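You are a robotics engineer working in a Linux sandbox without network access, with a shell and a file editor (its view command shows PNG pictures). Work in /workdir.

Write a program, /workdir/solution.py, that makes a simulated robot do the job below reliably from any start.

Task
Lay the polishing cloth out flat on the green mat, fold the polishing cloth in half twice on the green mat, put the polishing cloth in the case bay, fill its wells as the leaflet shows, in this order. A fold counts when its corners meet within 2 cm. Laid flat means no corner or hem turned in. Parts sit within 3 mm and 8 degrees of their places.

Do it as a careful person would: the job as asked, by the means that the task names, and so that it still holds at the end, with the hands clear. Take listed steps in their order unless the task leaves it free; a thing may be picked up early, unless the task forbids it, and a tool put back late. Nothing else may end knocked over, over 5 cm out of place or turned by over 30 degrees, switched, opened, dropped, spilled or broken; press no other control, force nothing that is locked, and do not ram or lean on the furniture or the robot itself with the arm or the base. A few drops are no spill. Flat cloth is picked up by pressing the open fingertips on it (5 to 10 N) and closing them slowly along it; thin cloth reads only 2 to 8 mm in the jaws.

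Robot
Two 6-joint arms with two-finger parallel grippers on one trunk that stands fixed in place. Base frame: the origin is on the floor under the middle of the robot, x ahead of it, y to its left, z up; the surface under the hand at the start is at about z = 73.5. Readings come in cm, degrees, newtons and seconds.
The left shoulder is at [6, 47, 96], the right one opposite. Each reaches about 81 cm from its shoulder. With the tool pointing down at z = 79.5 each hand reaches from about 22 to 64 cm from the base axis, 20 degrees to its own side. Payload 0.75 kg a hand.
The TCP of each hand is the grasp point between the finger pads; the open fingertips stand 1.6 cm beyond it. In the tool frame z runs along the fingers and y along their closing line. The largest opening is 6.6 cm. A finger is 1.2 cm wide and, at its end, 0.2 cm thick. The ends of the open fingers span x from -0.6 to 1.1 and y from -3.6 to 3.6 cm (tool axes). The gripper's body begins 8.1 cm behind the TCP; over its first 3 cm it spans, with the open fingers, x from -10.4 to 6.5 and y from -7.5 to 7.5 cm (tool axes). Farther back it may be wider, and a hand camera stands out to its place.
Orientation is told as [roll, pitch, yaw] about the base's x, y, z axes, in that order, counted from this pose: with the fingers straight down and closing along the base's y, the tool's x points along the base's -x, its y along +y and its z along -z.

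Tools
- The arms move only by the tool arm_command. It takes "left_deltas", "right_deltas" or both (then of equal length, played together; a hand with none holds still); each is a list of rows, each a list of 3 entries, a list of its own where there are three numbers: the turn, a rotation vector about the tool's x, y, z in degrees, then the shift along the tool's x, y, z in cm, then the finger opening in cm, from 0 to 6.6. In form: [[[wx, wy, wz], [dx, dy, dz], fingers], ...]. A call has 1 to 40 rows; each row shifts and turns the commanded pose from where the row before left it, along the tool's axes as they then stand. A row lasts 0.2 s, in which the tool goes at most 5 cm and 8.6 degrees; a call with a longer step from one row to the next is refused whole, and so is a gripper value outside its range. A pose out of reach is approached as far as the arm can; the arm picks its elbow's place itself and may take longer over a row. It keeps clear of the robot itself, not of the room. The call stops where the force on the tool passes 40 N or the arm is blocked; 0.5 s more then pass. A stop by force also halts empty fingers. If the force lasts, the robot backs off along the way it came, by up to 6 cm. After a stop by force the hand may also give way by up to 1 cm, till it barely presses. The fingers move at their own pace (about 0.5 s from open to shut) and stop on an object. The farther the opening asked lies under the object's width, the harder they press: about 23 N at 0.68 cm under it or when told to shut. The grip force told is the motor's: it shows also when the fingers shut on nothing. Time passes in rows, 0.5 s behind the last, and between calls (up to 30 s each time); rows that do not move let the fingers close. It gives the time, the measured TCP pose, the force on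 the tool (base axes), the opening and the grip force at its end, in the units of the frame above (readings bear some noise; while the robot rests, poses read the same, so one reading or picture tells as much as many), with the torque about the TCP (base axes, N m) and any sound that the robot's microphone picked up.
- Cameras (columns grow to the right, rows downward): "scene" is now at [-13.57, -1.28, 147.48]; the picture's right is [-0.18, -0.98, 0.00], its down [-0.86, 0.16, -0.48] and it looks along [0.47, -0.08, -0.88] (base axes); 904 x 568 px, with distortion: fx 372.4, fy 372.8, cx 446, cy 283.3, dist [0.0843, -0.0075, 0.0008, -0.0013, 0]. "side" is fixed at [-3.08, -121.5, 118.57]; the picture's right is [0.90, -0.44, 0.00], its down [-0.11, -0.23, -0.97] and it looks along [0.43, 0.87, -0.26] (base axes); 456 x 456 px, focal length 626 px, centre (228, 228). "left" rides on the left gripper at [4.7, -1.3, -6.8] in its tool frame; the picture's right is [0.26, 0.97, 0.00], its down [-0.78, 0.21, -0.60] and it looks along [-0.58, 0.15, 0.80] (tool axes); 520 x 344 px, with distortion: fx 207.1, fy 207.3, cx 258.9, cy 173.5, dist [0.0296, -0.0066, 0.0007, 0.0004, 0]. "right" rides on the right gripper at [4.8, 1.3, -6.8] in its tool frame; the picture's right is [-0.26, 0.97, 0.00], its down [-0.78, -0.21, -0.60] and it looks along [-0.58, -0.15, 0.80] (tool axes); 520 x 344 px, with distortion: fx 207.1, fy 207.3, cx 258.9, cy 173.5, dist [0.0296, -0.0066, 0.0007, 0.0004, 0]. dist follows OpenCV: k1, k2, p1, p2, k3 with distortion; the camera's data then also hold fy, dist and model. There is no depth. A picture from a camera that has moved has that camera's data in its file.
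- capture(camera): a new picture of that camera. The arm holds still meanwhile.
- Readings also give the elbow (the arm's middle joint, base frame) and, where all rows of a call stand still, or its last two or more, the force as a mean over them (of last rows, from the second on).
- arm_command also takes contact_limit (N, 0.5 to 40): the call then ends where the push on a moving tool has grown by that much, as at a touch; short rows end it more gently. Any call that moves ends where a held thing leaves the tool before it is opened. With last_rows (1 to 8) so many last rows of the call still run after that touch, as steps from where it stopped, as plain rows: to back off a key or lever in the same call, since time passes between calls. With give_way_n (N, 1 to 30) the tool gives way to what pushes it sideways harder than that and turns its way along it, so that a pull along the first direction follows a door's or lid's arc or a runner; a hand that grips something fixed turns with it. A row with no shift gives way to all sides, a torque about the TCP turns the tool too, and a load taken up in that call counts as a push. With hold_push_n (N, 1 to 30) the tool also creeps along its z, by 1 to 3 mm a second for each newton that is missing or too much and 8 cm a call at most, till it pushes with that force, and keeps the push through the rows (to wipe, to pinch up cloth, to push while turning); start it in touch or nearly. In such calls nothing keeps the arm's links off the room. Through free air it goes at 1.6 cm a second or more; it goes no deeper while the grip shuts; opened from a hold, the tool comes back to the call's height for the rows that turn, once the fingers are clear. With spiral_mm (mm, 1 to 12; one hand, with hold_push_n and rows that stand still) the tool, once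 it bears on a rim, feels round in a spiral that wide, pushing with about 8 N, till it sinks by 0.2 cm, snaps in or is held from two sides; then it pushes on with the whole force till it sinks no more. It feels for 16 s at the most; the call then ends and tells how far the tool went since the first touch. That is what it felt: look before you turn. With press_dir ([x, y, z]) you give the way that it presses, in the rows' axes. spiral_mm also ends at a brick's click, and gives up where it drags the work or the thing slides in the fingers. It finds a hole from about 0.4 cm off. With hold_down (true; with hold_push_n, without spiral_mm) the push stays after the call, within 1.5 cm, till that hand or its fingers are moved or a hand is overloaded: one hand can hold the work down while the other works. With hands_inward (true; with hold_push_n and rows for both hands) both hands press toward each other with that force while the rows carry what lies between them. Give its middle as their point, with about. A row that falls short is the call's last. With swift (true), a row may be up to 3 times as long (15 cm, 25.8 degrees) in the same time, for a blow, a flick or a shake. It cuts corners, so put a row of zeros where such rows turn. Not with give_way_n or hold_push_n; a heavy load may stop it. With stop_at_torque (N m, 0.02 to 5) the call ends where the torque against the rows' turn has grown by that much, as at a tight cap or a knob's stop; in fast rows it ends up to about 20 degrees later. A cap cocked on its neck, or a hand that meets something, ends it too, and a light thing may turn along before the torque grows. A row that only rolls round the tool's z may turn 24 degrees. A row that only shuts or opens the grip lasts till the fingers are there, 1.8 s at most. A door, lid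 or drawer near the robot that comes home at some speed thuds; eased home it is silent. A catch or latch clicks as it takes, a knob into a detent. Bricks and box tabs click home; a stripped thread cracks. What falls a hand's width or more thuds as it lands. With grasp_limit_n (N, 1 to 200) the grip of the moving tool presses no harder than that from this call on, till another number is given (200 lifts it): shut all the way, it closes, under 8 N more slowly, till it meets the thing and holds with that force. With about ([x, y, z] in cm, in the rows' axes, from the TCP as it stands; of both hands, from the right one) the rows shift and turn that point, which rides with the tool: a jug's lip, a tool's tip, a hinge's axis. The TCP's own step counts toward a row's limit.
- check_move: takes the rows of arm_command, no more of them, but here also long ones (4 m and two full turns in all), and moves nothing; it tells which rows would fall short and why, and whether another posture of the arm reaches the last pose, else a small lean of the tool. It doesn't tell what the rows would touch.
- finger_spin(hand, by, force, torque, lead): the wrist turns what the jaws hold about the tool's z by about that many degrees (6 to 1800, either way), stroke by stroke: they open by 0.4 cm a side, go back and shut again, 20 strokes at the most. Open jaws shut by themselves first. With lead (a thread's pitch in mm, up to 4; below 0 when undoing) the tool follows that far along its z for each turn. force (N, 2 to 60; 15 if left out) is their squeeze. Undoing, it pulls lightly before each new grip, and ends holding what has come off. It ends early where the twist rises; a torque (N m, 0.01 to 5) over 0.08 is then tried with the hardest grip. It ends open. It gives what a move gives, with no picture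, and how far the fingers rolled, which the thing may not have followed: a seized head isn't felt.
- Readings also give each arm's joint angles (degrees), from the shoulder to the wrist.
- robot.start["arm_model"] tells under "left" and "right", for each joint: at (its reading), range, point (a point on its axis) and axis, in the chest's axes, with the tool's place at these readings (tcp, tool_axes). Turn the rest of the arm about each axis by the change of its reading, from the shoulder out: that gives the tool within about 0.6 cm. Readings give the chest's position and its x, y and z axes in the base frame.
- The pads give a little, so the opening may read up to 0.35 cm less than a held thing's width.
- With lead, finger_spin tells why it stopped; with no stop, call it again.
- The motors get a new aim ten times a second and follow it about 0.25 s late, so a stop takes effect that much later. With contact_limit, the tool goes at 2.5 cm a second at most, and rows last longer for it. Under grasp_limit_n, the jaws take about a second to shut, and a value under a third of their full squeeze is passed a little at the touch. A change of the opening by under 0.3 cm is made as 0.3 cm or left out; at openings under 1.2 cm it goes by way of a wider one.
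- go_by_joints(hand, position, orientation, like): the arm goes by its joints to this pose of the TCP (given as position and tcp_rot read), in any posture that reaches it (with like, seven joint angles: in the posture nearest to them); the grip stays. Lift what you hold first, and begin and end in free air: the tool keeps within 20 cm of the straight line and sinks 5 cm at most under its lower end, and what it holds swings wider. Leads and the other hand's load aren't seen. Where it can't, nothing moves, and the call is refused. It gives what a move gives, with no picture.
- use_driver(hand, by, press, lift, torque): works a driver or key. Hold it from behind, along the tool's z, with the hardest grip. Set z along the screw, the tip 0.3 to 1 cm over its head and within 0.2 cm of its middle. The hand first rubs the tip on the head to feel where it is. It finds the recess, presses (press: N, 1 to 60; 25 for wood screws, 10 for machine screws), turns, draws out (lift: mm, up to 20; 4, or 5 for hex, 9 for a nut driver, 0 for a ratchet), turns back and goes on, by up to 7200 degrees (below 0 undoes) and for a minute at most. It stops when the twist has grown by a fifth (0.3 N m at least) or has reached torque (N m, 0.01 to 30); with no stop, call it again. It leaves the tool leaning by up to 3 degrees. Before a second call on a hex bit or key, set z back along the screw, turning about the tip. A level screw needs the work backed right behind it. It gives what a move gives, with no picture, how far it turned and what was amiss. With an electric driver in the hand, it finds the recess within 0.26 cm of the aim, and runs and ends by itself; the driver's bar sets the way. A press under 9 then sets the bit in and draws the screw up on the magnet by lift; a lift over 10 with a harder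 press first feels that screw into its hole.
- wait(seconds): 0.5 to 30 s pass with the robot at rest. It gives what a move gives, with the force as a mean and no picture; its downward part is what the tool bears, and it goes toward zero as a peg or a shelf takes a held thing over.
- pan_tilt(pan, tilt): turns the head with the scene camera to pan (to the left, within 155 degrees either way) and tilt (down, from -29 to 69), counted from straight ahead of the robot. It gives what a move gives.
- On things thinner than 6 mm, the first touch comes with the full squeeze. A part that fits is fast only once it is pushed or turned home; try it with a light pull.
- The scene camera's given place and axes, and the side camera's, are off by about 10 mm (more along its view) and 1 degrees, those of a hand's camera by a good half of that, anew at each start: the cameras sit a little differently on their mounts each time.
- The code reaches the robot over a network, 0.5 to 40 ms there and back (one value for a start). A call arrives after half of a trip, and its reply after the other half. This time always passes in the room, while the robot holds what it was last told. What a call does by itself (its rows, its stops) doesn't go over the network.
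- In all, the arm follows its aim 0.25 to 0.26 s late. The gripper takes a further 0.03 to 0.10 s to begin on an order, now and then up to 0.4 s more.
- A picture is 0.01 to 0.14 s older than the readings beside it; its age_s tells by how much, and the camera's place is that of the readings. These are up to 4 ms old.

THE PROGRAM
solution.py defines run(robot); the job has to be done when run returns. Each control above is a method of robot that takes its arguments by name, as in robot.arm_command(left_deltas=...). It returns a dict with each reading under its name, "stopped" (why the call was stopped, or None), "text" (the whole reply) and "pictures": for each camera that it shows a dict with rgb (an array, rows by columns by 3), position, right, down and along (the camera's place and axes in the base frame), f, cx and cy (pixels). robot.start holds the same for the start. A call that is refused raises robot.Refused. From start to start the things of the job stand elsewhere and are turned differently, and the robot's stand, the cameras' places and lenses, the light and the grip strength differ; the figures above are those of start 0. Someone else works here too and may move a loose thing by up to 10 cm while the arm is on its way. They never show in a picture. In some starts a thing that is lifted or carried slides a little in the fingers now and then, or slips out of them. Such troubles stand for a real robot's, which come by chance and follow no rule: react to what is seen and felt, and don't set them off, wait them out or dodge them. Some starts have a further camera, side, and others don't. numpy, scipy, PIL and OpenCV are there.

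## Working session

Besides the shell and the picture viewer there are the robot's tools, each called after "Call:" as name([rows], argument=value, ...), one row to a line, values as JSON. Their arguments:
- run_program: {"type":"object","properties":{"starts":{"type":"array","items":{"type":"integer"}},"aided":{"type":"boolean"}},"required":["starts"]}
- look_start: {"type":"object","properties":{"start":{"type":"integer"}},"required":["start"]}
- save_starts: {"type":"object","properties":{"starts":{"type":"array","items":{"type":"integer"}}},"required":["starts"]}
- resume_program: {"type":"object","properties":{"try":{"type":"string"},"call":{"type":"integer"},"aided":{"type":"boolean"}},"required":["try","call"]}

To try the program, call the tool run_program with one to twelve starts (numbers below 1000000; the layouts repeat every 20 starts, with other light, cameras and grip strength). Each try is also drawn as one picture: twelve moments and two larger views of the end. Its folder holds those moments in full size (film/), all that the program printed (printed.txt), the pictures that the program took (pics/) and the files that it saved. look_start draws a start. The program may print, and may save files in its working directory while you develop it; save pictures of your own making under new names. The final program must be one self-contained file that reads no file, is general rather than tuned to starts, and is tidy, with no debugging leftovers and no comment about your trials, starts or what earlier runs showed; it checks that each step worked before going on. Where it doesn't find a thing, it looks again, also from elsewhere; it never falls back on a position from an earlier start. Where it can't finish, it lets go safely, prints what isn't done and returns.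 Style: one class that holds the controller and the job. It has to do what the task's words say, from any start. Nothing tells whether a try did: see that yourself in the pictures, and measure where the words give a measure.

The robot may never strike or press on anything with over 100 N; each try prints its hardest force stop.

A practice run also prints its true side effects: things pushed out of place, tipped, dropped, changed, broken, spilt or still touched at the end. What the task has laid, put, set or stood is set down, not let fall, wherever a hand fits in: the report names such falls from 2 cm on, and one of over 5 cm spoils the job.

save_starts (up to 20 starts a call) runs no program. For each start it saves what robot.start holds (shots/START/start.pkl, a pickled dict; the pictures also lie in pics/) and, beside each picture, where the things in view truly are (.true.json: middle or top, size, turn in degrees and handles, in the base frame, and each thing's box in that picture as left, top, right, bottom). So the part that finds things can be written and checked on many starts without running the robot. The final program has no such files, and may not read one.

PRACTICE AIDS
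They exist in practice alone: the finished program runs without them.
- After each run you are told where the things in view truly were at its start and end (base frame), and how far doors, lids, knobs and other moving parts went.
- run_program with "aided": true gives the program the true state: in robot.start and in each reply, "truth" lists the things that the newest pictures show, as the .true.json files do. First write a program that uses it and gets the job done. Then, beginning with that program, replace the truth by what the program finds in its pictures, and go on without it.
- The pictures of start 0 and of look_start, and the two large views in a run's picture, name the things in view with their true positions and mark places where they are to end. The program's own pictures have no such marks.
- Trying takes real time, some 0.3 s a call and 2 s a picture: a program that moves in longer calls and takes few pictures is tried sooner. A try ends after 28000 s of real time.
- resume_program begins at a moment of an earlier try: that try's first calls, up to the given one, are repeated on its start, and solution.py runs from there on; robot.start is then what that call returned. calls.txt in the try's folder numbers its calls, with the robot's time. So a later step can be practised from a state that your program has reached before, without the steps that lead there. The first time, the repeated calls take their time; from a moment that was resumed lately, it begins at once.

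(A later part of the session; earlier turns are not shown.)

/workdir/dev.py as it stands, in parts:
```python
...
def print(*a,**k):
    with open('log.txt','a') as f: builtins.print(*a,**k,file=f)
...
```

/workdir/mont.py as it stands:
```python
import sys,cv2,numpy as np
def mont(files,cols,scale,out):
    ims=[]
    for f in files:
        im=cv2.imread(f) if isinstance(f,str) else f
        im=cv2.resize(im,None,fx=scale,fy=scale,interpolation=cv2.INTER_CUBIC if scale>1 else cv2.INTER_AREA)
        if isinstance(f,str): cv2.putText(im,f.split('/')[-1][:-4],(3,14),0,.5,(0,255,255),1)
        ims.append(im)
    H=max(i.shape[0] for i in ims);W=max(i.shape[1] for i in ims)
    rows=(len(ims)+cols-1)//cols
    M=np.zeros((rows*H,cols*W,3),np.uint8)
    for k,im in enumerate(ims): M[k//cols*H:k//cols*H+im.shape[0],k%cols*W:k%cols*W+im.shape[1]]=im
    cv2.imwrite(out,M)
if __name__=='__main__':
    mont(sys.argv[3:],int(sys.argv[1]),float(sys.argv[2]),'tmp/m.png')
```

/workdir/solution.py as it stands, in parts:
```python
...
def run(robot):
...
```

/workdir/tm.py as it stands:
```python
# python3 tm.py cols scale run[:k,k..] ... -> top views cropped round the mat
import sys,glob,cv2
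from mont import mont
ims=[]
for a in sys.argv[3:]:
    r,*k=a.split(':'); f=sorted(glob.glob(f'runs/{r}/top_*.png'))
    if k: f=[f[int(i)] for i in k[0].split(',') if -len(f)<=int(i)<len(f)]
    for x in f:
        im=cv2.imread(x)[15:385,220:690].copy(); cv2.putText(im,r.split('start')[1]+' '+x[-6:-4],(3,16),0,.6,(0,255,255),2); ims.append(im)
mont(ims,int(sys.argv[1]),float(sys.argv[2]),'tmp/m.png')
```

```bash
cd /workdir; cat > lg.py <<'E'
# python3 lg.py run... : compact logs
import sys,re
for r in sys.argv[1:]:
    print('==',r)
    for l in open(f'runs/{r}/log.txt'):
        l=l.rstrip()
        if l.startswith(('left','right','mat ')): continue
        l=re.sub(r' t=[\d.]+','',l); l=re.sub(r' lag \[[^]]*\]','',l); l=re.sub(r' F \[[^]]*\]','',l); l=re.sub(r' r\d+,\d+','',l)
        l=re.sub(r'\[ +','[',l); l=re.sub(r' +',' ',l).replace(', ',',').replace('yaw ','y').replace('lean ','l').replace(' at ',' ')
        if l.startswith(' area'): l=re.sub(r' y-?\d+ a\d+ b[\d.]+','',l)
        print(l[:190])
E
python3 lg.py 067_start0 067_start7 067_start14; python3 tm.py 7 0.5 067_start0 067_start7 067_start14
```

```text
== 067_start0
7
[17] SNAP 0 see [[4.9,39.3,-1.7],[-2.5,33.7,-0.1],[-8.5,24.1,-0.1],[11.6,29.6,-0.1]] top 78.7 open 0.27
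 area 231 sides 16.5 20.4 over 22.8 | [-8.6 24. ] d0.3 | [11.2 29.5] d1.4 | [-1.8 41.3] d1.5 | [-3.9 21.3] d2.2
[17] draw out [-8.64 24.05 0.1 ]
[30] pinch | l [-8.1 24.4 1.8] y14 l1 op 0.21 gf 23.0
[31] dragged | l [-14.1 -11.2 0.5] y80 l4 op 0.21 gf 23.2
[36] SNAP 1 see [[-5.6,22.3,0.4],[-10.4,17.4,0.1],[-15.3,-10.9,1.0],[5.0,10.4,0.1]] top 77.0 open 0.44
 area 364 sides 21.1 29.4 over 4.6 | [5.3 10.4] d0.6 | [-11.4 23.2] d1.1 | [-14.5 -11.2] d3.0 | [-6.9 22.7] d3.1
[50] pinch | l [3.1 9.9 1.1] y3 l1 op 0.13 gf 22.9 | r [-14.8 -9.9 1.3] y69 l1 op 0.22 gf 22.9
[59] hang 27.1 | l [-11.6 13.9 32.7] y44 l25 op 0.13 gf 23.2 | r [-11.5 -13.7 32.2] y136 l24 op 0.22 gf 22.4
[61] laid | l [10.4 13. 0.3] y45 l11 op 0.11 gf 22.7 | r [11. -13.3 0.5] y135 l32 op 0.21 gf 22.6
[65] SNAP 2 see [[-17.6,15.1,0.1],[-16.0,-14.3,0.3],[11.6,-14.1,1.1],[11.1,12.9,0.1]] top 76.4 open 0.87
 area 769 sides 29.5 29.5 over -0.6 | [-17.6 15. ] d0.1 | [-15.8 -14.5] d0.3 | [11.5 13. ] d0.6 | [11.7 -13. ] d2.8
[79] pinch | l [-17. 13.9 2.1] y-46 l0 op 0.16 gf 22.4 | r [-15.8 -13.9 1.3] y52 l2 op 0.22 gf 3.3
[91] hang 29.3 | l [2.7 14.9 32.1] y-46 l24 op 0.16 gf 23.5 | r [2.4 -15. 32.7] y46 l31 op 0.24 gf 3.2
[93] laid | l [-15.1 13.9 0.9] y-45 l2 op 0.16 gf 23.1 | r [-15.3 -14.5 0.3] y45 l0 op 0.24 gf 3.0
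[97] SNAP 3 see [[-15.0,14.2,0.1],[-15.4,-14.9,0.1],[13.8,-15.6,0.5],[14.3,14.2,0.1]] top 75.3 open 0.99
 area 864 sides 29.6 29.9 over -2.9 | [14.5 -15.5] d0.1 | [-14.9 14.1] d0.1 | [-15.3 -15. ] d0.4 | [14.7 14.4] d0.4
[99] edge 29.47
[99] middle [-0.1 14.25 0.1 ] [-0.69 14.17 0.1 ]
[100] edge 29.15
[100] middle [-0.4 -15.25 0.1 ] [-0.9 -15.21 0.1 ]
[112] pinch | l [-1.1 13. 1.7] y-91 l1 op 0.27 gf 4.7 | r [-1.2 -14.4 1. ] y90 l3 op 0.24 gf 22.9
[112] strip [-16.8 0. 0. ] cost 22
[119] laid | l [-17. 13.5 1.5] y-90 l1 op 0.27 gf 4.4 | r [-16.8 -13.8 1.2] y90 l1 op 0.22 gf 23.1
[123] SNAP 4 see [[-3.8,14.7,0.6],[-3.3,-15.0,0.2],[-3.3,-14.9,0.9],[-3.8,14.7,0.8]] top 74.6 open 0.5
 area 451 sides 15.5 30.2 over -0.0 | [-2.7 -15.1] d0.1 | [-17.8 -15.7] d0.1 | [-3.1 15. ] d0.3 | [-18.6 14.4] d0.7
RESULT fold1 0.71
[140] slid [-1.35 -0.09 0.05]
[155] pinch | l [-3.7 0.2 1.5] y3 l9 op 0.18 gf 23.3 | r [-15.9 -0.8 1.4] y2 l24 op 0.19 gf 18.9
[155] square [-0.52 2. 0. ] 45 cost 6
[158] laid | l [3.5 6.3 1.2] y45 l4 op 0.18 gf 22.9 | r [-4.5 -2.1 1.6] y45 l25 op 0.21 gf 19.4
[162] SNAP 5 see [[-3.3,16.1,0.7],[-3.9,15.3,0.2],[-3.7,15.2,0.1],[-4.8,15.4,0.4]] top 76.2 open 0.26
 area 234 sides 15.8 16.0 over -2.5 | [-2.7 16.3] d0.6 | [6.3 5.3] d1.0 | [-4.1 -4.9] d1.1 | [-14.8 6.2] d1.4
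SPREAD 3d 1.68 2d 1.66
[176] pinch | r [-0.7 1.6 1.2] y44 l40 op 0.34 gf 23.2
[177] laid | r [5.8 -35.9 1. ] y-1 l1 op 0.37 gf 23.3
True
[181] SNAP 6 end [[12.0,-21.6,0.9],[11.6,-21.7,0.5],[11.6,-21.9,0.3],[10.5,-21.5,0.9]] top 76.1 open 0.25
SPREAD 3d 1.50 2d 1.50
== 067_start7
7
[15] SNAP 0 see [[-2.1,32.4,1.0],[-9.2,28.7,-0.1],[-14.7,18.6,0.1],[4.6,25.6,-0.1]] top 78.9 open 0.25
 area 203 sides 15.2 19.4 over 17.4 | [4.3 25.3] d0.5 | [-7.5 36. ] d0.6 | [-14.3 19.3] d0.7 | [-10.1 15.9] d1.8
[15] draw out [-14.31 19.26 0.1 ]
[28] pinch | l [-14. 18.9 2. ] y8 l1 op 0.17 gf 30.1
[29] dragged | l [-14.5 -1. 0.4] y82 l6 op 0.17 gf 31.0
[34] SNAP 1 see [[-5.6,28.4,1.8],[-11.1,25.7,-0.1],[-15.3,-1.4,1.8],[0.7,20.6,-0.1]] top 79.1 open 0.31
 area 246 sides 14.3 31.4 over 11.8 | [0.2 20.5] d0.8 | [-11.7 30.8] d1.7 | [-4.2 28.5] d2.4 | [-14. -1.] d6.1
[49] pinch | l [-0.9 19.8 1.5] y38 l1 op 0.17 gf 31.5 | r [-15.1 -0.2 1.3] y67 l1 op 0.15 gf 30.4
[55] hang 25.1 | l [-11.6 15.3 32.5] y44 l25 op 0.12 gf 31.1 | r [-11.6 -10.3 32.5] y136 l25 op 0.15 gf 31.1
[57] laid | l [10.9 14.1 1. ] y45 l26 op 0.1 gf 31.3 | r [10.6 -10. 0.2] y135 l19 op 0.15 gf 30.8
[61] SNAP 2 see [[-17.2,18.3,0.1],[-16.4,-11.0,0.2],[11.0,-11.2,1.6],[10.5,14.9,0.1]] top 76.7 open 0.88
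 area 773 sides 28.9 31.8 over -0.6 | [-17.3 17.9] d0.3 | [-16.2 -11. ] d0.4 | [14. 12.3] d2.2 | [12.1 -10.4] d3.8
[75] pinch | l [-17.2 17.1 2.1] y-52 l1 op 0.12 gf 31.0 | r [-15.7 -10.4 1.9] y48 l1 op 0.1 gf 31.4
[86] hang 28.4 | l [2.6 16.9 32. ] y-46 l26 op 0.12 gf 31.0 | r [2.6 -12. 31.9] y46 l24 op 0.1 gf 31.4
[88] laid | l [-15. 16.1 1. ] y-45 l1 op 0.12 gf 31.1 | r [-14.8 -11.7 0.8] y45 l1 op 0.1 gf 31.0
[92] SNAP 3 see [[-15.1,16.6,0.7],[-15.2,-12.1,0.2],[14.3,-13.1,0.3],[14.1,16.8,0.9]] top 74.9 open 0.98
 area 855 sides 29.6 30.0 over -1.5 | [14.5 -13. ] d0.0 | [-14.8 -12.2] d0.1 | [14.9 17. ] d0.2 | [-14.2 16.1] d0.6
[94] edge 29.07
[94] middle [0.36 16.56 0.1 ] [-0.38 16.64 0.1 ]
[95] edge 29.70
[95] middle [-0.13 -12.59 0.1 ] [-0.61 -12.57 0.1 ]
[107] pinch | l [-0.6 15.3 1.6] y-91 l1 op 0.28 gf 7.0 | r [-1. -11.8 1.3] y89 l2 op 0.28 gf 5.7
[107] strip [-16.8 3. 0. ] cost 53
[114] laid | l [-16.8 16.3 1.4] y-90 l1 op 0.28 gf 6.2 | r [-16.7 -10.9 1.2] y90 l1 op 0.28 gf 5.3
[118] SNAP 4 see [[-3.6,17.9,0.4],[-3.3,-11.7,0.2],[-3.3,-12.0,0.7],[-3.5,17.6,1.1]] top 74.8 open 0.53
 area 448 sides 15.4 29.9 over -0.6 | [-17.9 17.8] d0.1 | [-2.9 -12. ] d0.1 | [-17.8 -12. ] d0.1 | [-2.4 17.9] d0.2
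RESULT fold1 0.77
[134] slid [-1.36 0.08 -0.02]
 [136] TEXT right hand out of reach,approached as far as the arm can: row 2 (row 2: the arm would meet the other arm; short by 1.8 cm and 0.0 degrees)
 [139] TEXT right hand out of reach,approached as far as the arm can: row 1 (row 1: the arm would meet the other arm; short by 1.0 cm and 0.0 degrees)
 [140] TEXT right hand out of reach,approached as far as the arm can: row 1 (row 1: the arm would meet the other arm; short by 1.2 cm and 0.0 degrees)
 [141] TEXT right hand out of reach,approached as far as the arm can: row 1 (row 1: the arm would meet the other arm; short by 1.0 cm and 0.0 degrees)
 [142] TEXT right hand out of reach,approached as far as the arm can: row 1 (row 1: the arm would meet the other arm; short by 1.1 cm and 0.0 degrees)
 [143] TEXT right hand out of reach,approached as far as the arm can: row 1 (row 1: the arm would meet the other arm; short by 1.2 cm and 0.0 degrees)
 [144] TEXT right hand out of reach,approached as far as the arm can: row 1 (row 1: the arm would meet the other arm; short by 1.2 cm and 0.0 degrees)
 [147] TEXT right hand out of reach,approached as far as the arm can: row 8 (row 8: the arm would meet the other arm; short by 0.4 cm and 0.0 degrees)
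[148] pinch | l [-3.4 2.9 1.6] y-0 l27 op 0.17 gf 26.3 | r [-16.8 2.3 1.2] y1 l40 op 0.0 gf 22.1
RESULT fold2 failed
== 067_start14
7
[17] SNAP 0 see [[9.3,31.3,0.6],[1.7,27.9,-0.1],[-4.3,15.7,0.1],[14.2,23.8,-0.1]] top 78.9 open 0.26
 area 229 sides 15.4 23.2 over 17.0 | [-4. 16.] d0.8 | [0.4 12.6] d1.4 | [5.9 36. ] d1.6 | [14.1 19.6] d2.2
[17] draw out [-4.01 16.02 0.1 ]
[30] pinch | l [-3.6 15.3 2. ] y2 l1 op 0.16 gf 20.4
[31] dragged | l [-10.3 -11.9 0.5] y75 l0 op 0.16 gf 19.9
[36] SNAP 1 see [[-8.9,23.5,-0.1],[-3.5,16.0,0.1],[-11.5,-11.9,0.1],[3.8,9.1,0.4]] top 78.2 open 0.38
 area 311 sides 15.5 34.5 over 4.6 | [-8.5 23.5] d0.2 | [2.7 17.3] d0.3 | [4.4 9.2] d0.4 | [-11. -11.2] d6.5
[51] pinch | l [2.8 8.5 1.5] y41 l2 op 0.18 gf 19.7 | r [-11.8 -10.7 1.3] y56 l5 op 0.21 gf 20.3
[59] hang 26.3 | l [-11.5 14.7 33. ] y44 l26 op 0.21 gf 20.3 | r [-12. -12.1 32.1] y136 l25 op 0.18 gf 20.2
[61] laid | l [10.5 13.6 0.4] y45 l1 op 0.18 gf 19.8 | r [10.3 -10.6 1.1] y135 l44 op 0.18 gf 20.1
[65] SNAP 2 see [[-14.7,15.3,0.2],[-15.9,-12.9,0.2],[11.7,-13.2,0.7],[10.9,14.7,0.1]] top 76.6 open 0.85
 area 743 sides 28.0 30.2 over -1.2 | [-14.3 15.6] d0.3 | [-16.1 -12.6] d0.4 | [11.9 14.8] d0.6
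 [77] STOP stopped in row 1 (left hand): the force on the tool passed its limit 45 N (the readings are from after the stop); the commanded pose is now the measured one
[79] pinch | l [-15. 14.3 2.1] y-69 l1 op 0.18 gf 19.6 | r [-15.7 -11.9 2.5] y50 l1 op 0.23 gf 20.5
[86] hang 25.7 | l [2.6 14.2 32.2] y-46 l24 op 0.18 gf 20.0 | r [2. -11.9 33.9] y46 l44 op 0.23 gf 19.9
[88] laid | l [-15.1 14.3 0.5] y-45 l1 op 0.16 gf 20.2 | r [-15.1 -11.1 1.7] y45 l1 op 0.23 gf 20.2
[92] SNAP 3 see [[-15.1,14.8,0.1],[-16.2,-11.5,1.2],[6.1,-15.6,0.1],[10.6,13.2,0.1]] top 76.6 open 0.84
 area 745 sides 27.7 29.9 over -2.1 | [12.7 13.2] d0.4 | [-14.8 15.3] d0.6 | [9.3 -16.5] d0.6 | [-15.8 -11.3] d2.0
[107] pinch | l [-15. 13.6 2. ] y-49 l1 op 0.18 gf 20.0 | r [-15.4 -10.8 2.7] y13 l0 op 0.12 gf 20.1
[112] hang 24.4 | l [2.7 13.7 32.1] y-46 l24 op 0.18 gf 20.2 | r [1.9 -11.1 33. ] y46 l45 op 0.12 gf 20.1
[113] laid | l [3. 13.1 31.8] y-45 l57 op 0.18 gf 20.3 | r [2.1 -9.9 32.5] y46 l62 op 0.12 gf 20.4
[118] SNAP 4 see [[0.1,13.6,1.1],[5.8,-12.8,0.5],[6.3,-17.9,0.2],[3.7,11.8,0.1]] top 78.1 open 0.31
 area 291 sides 10.9 31.8 over -0.8 | [1.1 -16.9] d0.6 | [10.6 12.4] d0.6 | [1.4 13.4] d1.8 | [8.6 -17.9] d2.4
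[133] pinch | l [0.8 11.6 1.4] y-54 l2 op 0.39 gf 20.2 | r [1.6 -15.3 2.5] y41 l15 op 0.16 gf 19.6
[141] hang 26.6 | l [2.9 14.9 32.2] y-46 l24 op 0.39 gf 20.3 | r [2.2 -12.2 33.1] y45 l43 op 0.16 gf 20.1
[143] laid | l [-14.9 14.4 0.6] y-45 l1 op 0.39 gf 19.7 | r [-15.3 -11.4 1.9] y45 l1 op 0.18 gf 19.9
[147] SNAP 5 see [[-16.4,16.8,0.7],[-1.0,-4.7,0.4],[-10.7,-12.1,0.1],[-3.0,15.1,0.1]] top 76.3 open 0.39
 area 346 sides 14.4 30.9 over -1.2 | [-1.4 15.8] d0.2 | [-15.5 -12. ] d0.7 | [-7.8 -13.5] d0.9 | [-1.3 -5. ] d2.7
[147] draw out [-15.5 -12.04 0.1 ]
[160] pinch | l [-14.6 -10.4 1.2] y-146 l2 op 0.18 gf 20.0
[162] dragged | l [-10.6 -11.7 0.2] y-109 l1 op 0.16 gf 19.8
[167] SNAP 6 see [[-2.6,14.5,1.3],[-3.0,1.1,0.1],[-9.0,-9.4,0.1],[0.3,11.3,0.1]] top 78.8 open 0.25
 area 222 sides 14.1 26.2 over -4.1 | [-0.9 14.7] d0.7 | [-9.1 9.9] d0.9 | [3.4 2.4] d1.7 | [-10.7 -12.8] d2.4
[182] pinch | l [-2.9 12.6 1.8] y-100 l2 op 0.23 gf 20.3 | r [-11. -11.1 2.8] y73 l6 op 0.25 gf 19.9
[196] hang 30.9 | l [3. 17.1 32.3] y-46 l24 op 0.23 gf 20.2 | r [2. -14.3 33.3] y46 l39 op 0.28 gf 20.5
[198] laid | l [-15.2 15.8 0.7] y-45 l0 op 0.23 gf 20.2 | r [-15.2 -12.6 1.8] y45 l1 op 0.25 gf 20.1
[202] SNAP 7 see [[-16.7,16.9,0.1],[-3.5,-5.5,1.9],[-10.0,-12.9,0.5],[3.3,3.1,0.1]] top 76.5 open 0.53
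 area 452 sides 21.9 33.0 over -1.4 | [5.8 6. ] d1.2 | [-15.4 -14.3] d4.0
[202] draw out [5.85 5.98 0.1 ]
[215] pinch | l [3.9 5.5 1.1] y34 l2 op 0.21 gf 20.7
[216] dragged | l [-9.9 -11.6 0.6] y-130 l1 op 0.18 gf 20.2
[221] SNAP 8 see [[-0.3,8.4,0.1],[-6.6,-7.2,1.2],[-10.2,-13.3,0.2],[-11.2,-9.1,2.6]] top 77.8 open 0.35
 area 293 sides 16.0 25.9 over -1.4 | [-1.1 -12. ] d0.8 | [-17.3 -14.3] d1.2 | [0.4 8.6] d1.5
[236] pinch | l [-1.6 8.4 1.4] y32 l2 op 0.21 gf 19.9 | r [-16.8 -13.4 2.8] y38 l0 op 0.25 gf 7.6
[250] hang 31.6 | l [3.1 17.5 32.2] y122 l24 op 0.18 gf 19.6 | r [2.2 -14.5 34. ] y45 l40 op 0.25 gf 7.8
[252] laid | l [-14.9 15.8 0.7] y108 l1 op 0.18 gf 20.1 | r [-15.3 -12.8 1.6] y45 l1 op 0.25 gf 7.4
[256] SNAP 9 see [[-15.2,16.7,0.1],[-3.9,-7.5,1.5],[-8.2,-14.5,0.8],[4.5,1.9,1.8]] top 76.5 open 0.57
 area 496 sides 21.4 34.1 over -1.4 | [6.6 4.9] d1.6 | [-14.7 -14.9] d2.5 | [-8.1 -16.8] d4.0 | [-14.3 17. ] d8.6
[256] draw out [6.61 4.92 0.1 ]
[269] pinch | l [4.1 5.4 0.9] y24 l3 op 0.02 gf 20.2
[282] pinch | l [3.3 5.3 1.1] y30 l2 op 0.16 gf 20.3
[283] dragged | l [-9.3 -11.4 0.7] y-129 l0 op 0.16 gf 19.9
[288] SNAP 10 see [[0.6,3.9,0.1],[-7.3,-11.6,0.4],[-8.6,-15.1,0.6],[-11.3,-9.6,0.5]] top 78.1 open 0.34
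 area 283 sides 16.5 23.4 over -0.6 | [1.4 -11.4] d0.4 | [1. 3.7] d0.7 | [-15.2 -14.8] d1.1
[302] pinch | l [-0.9 3.9 1.2] y17 l2 op 0.21 gf 20.2 | r [-14.7 -13.6 2.6] y28 l0 op 0.32 gf 3.3
[314] hang 29.6 | l [3.2 16.5 32.3] y121 l24 op 0.21 gf 20.1 | r [2.2 -13.5 33.1] y46 l41 op 0.3 gf 3.7
[316] laid | l [-15.1 15.6 0.8] y108 l1 op 0.21 gf 19.3 | r [-15.4 -12.8 1.9] y45 l1 op 0.3 gf 3.2
[320] SNAP 11 see [[-15.4,17.2,0.1],[-9.7,-8.5,2.9],[-3.1,-16.1,0.1],[1.6,6.5,2.1]] top 76.6 open 0.61
 area 529 sides 21.4 32.9 over -0.8 | [-1.4 -17.8] d0.7 | [5.2 9.1] d1.1 | [-16.9 -14.6] d1.6 | [-15.1 17.8] d2.6
[336] pinch | l [2.6 8.8 1.5] y23 l2 op 0.0 gf 16.5 | r [-3.8 -16.1 2.3] y126 l14 op 0.25 gf 20.0
[349] pinch | l [2.2 6.4 1.2] y17 l2 op 0.07 gf 20.1
[357] hang 26.3 | l [-11.1 14.7 33. ] y44 l25 op 0.05 gf 20.6 | r [-12.2 -12. 33.3] y146 l26 op 0.25 gf 19.9
RESULT not flat
```

View /workdir/tmp/m.png

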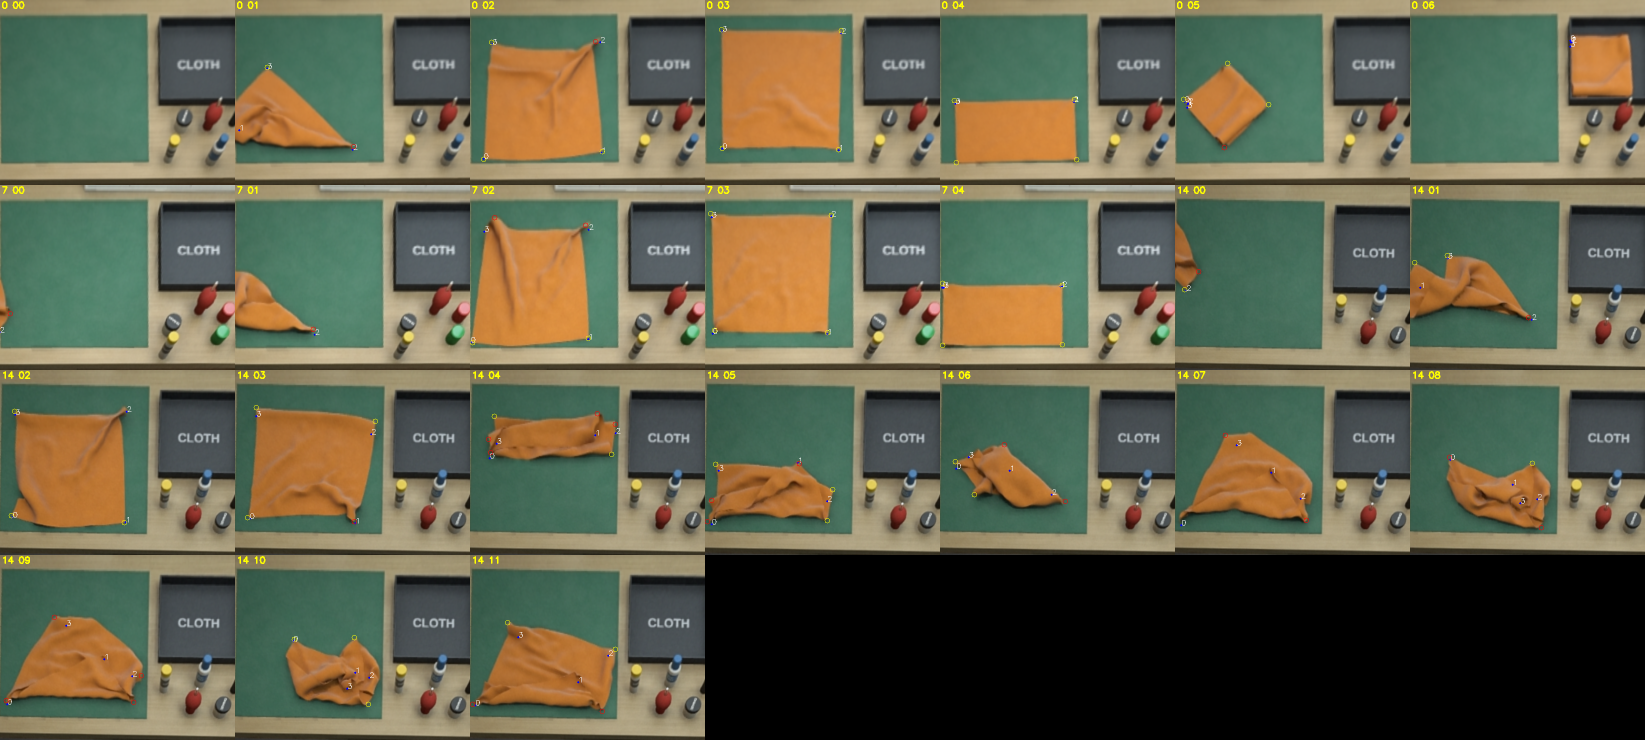

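```bash
cd /workdir; sed -n '1,3p;14,24p' runs/067_start14/log.txt | cut -c1-330; sed -n '70,78p' runs/067_start14/calls.txt | cut -c1-200; grep -E "hang|laid" runs/067_start[07]/log.txt | cut -c15-260
```

```text
left [ 0.09 -0.3  -0.94] [array([-1.12, -1.07,  0.1 , -2.77, -1.74,  0.32]), array([-0.95, -0.62,  0.07, -2.91, -1.64, -0.07])]
right [-1.18 -0.39  0.23] [array([-0.71,  1.42,  0.07,  4.15,  0.73, -1.59]), array([-0.85,  1.49, -0.02,  4.3 ,  0.88, -2.08])]
mat [44.69 16.19 73.7 ] [ 0.    0.   -1.03] offset [-1.31  0.19  0.  ] head [-1.56  1.19  1.88 -0.84 -0.1  -0.43] {'left': array([0.99, 1.  , 1.  ]), 'right': array([0.98, 1.  , 1.02]), 'scene': array([0.98, 1.  , 1.02])}
[61] laid t=80.0 | l at [10.5 13.6  0.4] lag [ 0.5  1.1 -0.1] yaw 45 lean 1 F [-12.5, 2.4, 2.8] op 0.18 gf 19.8 | r at [ 10.3 -10.6   1.1] lag [ 0.7 -1.  -0.8] yaw 135 lean 44 F [1.2, 3.9, 2.1] op 0.18 gf 20.1
[65] SNAP 2 see t=90.1 [[-14.7, 15.3, 0.2], [-15.9, -12.9, 0.2], [11.7, -13.2, 0.7], [10.9, 14.7, 0.1]] top 76.6 open 0.85
    area 743 sides 28.0 30.2 over -1.2 | [-14.3  15.6] y-65 a89 b0.3 r12,5 d0.3 | [-16.1 -12.6] y48 a98 b0.2 r32,21 d0.4 | [11.9 14.8] y-136 a75 b0.3 r9,16 d0.6
  [77] STOP stopped in row 1 (left hand): the force on the tool passed its limit at 45 N (the readings are from after the stop); the commanded pose is now the measured one
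[79] pinch t=104.2 | l at [-15.   14.3   2.1] lag [ 0.8 -0.1  0.5] yaw -69 lean 1 F [0.6, 0.7, -5.3] op 0.18 gf 19.6 | r at [-15.7 -11.9   2.5] lag [0.4 0.  0.1] yaw 50 lean 1 F [1.1, 4.2, -4.6] op 0.23 gf 20.5
[86] hang 25.7 t=112.7 | l at [ 2.6 14.2 32.2] lag [0.4 1.5 0.8] yaw -46 lean 24 F [10.7, -8.8, 4.4] op 0.18 gf 20.0 | r at [  2.  -11.9  33.9] lag [ 1.1 -0.8 -0.9] yaw 46 lean 44 F [8.5, 14.0, 5.2] op 0.23 gf 19.9
[88] laid t=117.8 | l at [-15.1  14.3   0.5] lag [-0.4  0.1 -0.2] yaw -45 lean 1 F [0.9, 1.2, 4.3] op 0.16 gf 20.2 | r at [-15.1 -11.1   1.7] lag [-0.4 -0.2 -1.4] yaw 45 lean 1 F [-6.7, -17.1, 2.2] op 0.23 gf 20.2
[92] SNAP 3 see t=129.4 [[-15.1, 14.8, 0.1], [-16.2, -11.5, 1.2], [6.1, -15.6, 0.1], [10.6, 13.2, 0.1]] top 76.6 open 0.84
    area 745 sides 27.7 29.9 over -2.1 | [12.7 13.2] y-137 a85 b0.4 r32,31 d0.4 | [-14.8  15.3] y-49 a80 b0.4 r31,32 d0.6 | [  9.3 -16.5] y125 a103 b0.3 r11,17 d0.6 | [-15.8 -11.3] y22 a66 b0.4 r4,4 d2.0
[107] pinch t=145.1 | l at [-15.   13.6   2. ] lag [0.7 0.1 0.6] yaw -49 lean 1 F [-0.9, -0.9, -6.8] op 0.18 gf 20.0 | r at [-15.4 -10.8   2.7] lag [ 0.3 -0.2 -0.1] yaw 13 lean 0 F [7.1, 15.3, -4.7] op 0.12 gf 20.1
[112] hang 24.4 t=151.8 | l at [ 2.7 13.7 32.1] lag [0.3 1.4 0.9] yaw -46 lean 24 F [9.9, -9.3, 3.6] op 0.18 gf 20.2 | r at [  1.9 -11.1  33. ] lag [ 1.1 -0.9 -0. ] yaw 46 lean 45 F [12.6, 20.6, 6.0] op 0.12 gf 20.1
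70 96.5 s arm_command
71 97.2 s arm_command
72 98.0 s arm_command
73 98.7 s arm_command
74 99.4 s arm_command
75 100.1 s arm_command
76 101.0 s arm_command
77 101.8 s arm_command
78 103.5 s arm_command
0/log.txt:[59] hang 27.1 t=74.8 | l at [-11.6  13.9  32.7] lag [0.6 1.  0.3] yaw 44 lean 25 F [7.8, -10.9, 4.2] op 0.13 gf 23.2 | r at [-11.5 -13.7  32.2] lag [ 0.5 -1.1  0.8] yaw 136 lean 24 F [8.4, 15.2, 3.5] op 0.22 gf 22.4
0/log.txt:[61] laid t=78.9 | l at [10.4 13.   0.3] lag [ 0.6  0.6 -0. ] yaw 45 lean 11 F [-16.8, 7.2, 3.6] op 0.11 gf 22.7 | r at [ 11.  -13.3   0.5] lag [ 0.  -0.1 -0.2] yaw 135 lean 32 F [-3.5, -3.3, 3.4] op 0.21 gf 22.6
0/log.txt:[91] hang 29.3 t=115.3 | l at [ 2.7 14.9 32.1] lag [0.3 1.2 0.9] yaw -46 lean 24 F [14.4, -10.5, 5.2] op 0.16 gf 23.5 | r at [  2.4 -15.   32.7] lag [ 0.7 -0.9  0.3] yaw 46 lean 31 F [-12.3, -8.0, -7.5] op 0.24 gf 3.2
0/log.txt:[93] laid t=120.3 | l at [-15.1  13.9   0.9] lag [-0.4  0.6 -0.6] yaw -45 lean 2 F [1.5, -1.4, 2.7] op 0.16 gf 23.1 | r at [-15.3 -14.5   0.3] lag [-0.2  0.1 -0. ] yaw 45 lean 0 F [-6.4, -8.9, 3.1] op 0.24 gf 3.0
0/log.txt:[119] laid t=156.6 | l at [-17.   13.5   1.5] lag [ 0.2  0.5 -0.5] yaw -90 lean 1 F [-4.8, 3.9, 2.8] op 0.27 gf 4.4 | r at [-16.8 -13.8   1.2] lag [-0.  -0.1 -0.2] yaw 90 lean 1 F [-5.2, -6.7, 2.9] op 0.22 gf 23.1
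0/log.txt:[158] laid t=207.4 | l at [3.5 6.3 1.2] lag [ 0.3 -0.  -0. ] yaw 45 lean 4 F [-15.7, 11.4, 2.3] op 0.18 gf 22.9 | r at [-4.5 -2.1  1.6] lag [-0.3 -0.2 -0.4] yaw 45 lean 25 F [2.9, 3.4, 2.6] op 0.21 gf 19.4
0/log.txt:[177] laid t=235.3 | r at [  5.8 -35.9   1. ] lag [ 0.4 -1.   0.8] yaw -1 lean 1 F [15.1, 7.6, -2.6] op 0.37 gf 23.3
7/log.txt:[55] hang 25.1 t=72.5 | l at [-11.6  15.3  32.5] lag [0.6 1.  0.4] yaw 44 lean 25 F [7.1, -12.9, 3.9] op 0.12 gf 31.1 | r at [-11.6 -10.3  32.5] lag [ 0.5 -1.   0.5] yaw 136 lean 25 F [7.9, 12.2, 3.3] op 0.15 gf 31.1
7/log.txt:[57] laid t=76.5 | l at [10.9 14.1  1. ] lag [ 0.2  0.9 -0.7] yaw 45 lean 26 F [1.5, -1.5, 3.1] op 0.1 gf 31.3 | r at [ 10.6 -10.    0.2] lag [ 0.4 -0.   0.1] yaw 135 lean 19 F [-14.7, -8.0, 2.9] op 0.15 gf 30.8
7/log.txt:[86] hang 28.4 t=112.2 | l at [ 2.6 16.9 32. ] lag [0.4 1.2 1. ] yaw -46 lean 26 F [14.8, -14.2, 6.4] op 0.12 gf 31.0 | r at [  2.6 -12.   31.9] lag [ 0.4 -1.1  1.1] yaw 46 lean 24 F [13.9, 12.8, 4.7] op 0.1 gf 31.4
7/log.txt:[88] laid t=116.9 | l at [-15.   16.1   1. ] lag [-0.5  0.5 -0.7] yaw -45 lean 1 F [1.4, 0.2, 3.0] op 0.12 gf 31.1 | r at [-14.8 -11.7   0.8] lag [-0.7 -0.  -0.5] yaw 45 lean 1 F [3.0, 0.9, 2.4] op 0.1 gf 31.0
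7/log.txt:[114] laid t=152.3 | l at [-16.8  16.3   1.4] lag [-0.   0.4 -0.4] yaw -90 lean 1 F [-5.0, 5.3, 2.5] op 0.28 gf 6.2 | r at [-16.7 -10.9   1.2] lag [-0.1  0.1 -0.2] yaw 90 lean 1 F [-5.6, -5.7, 3.3] op 0.28 gf 5.3
```

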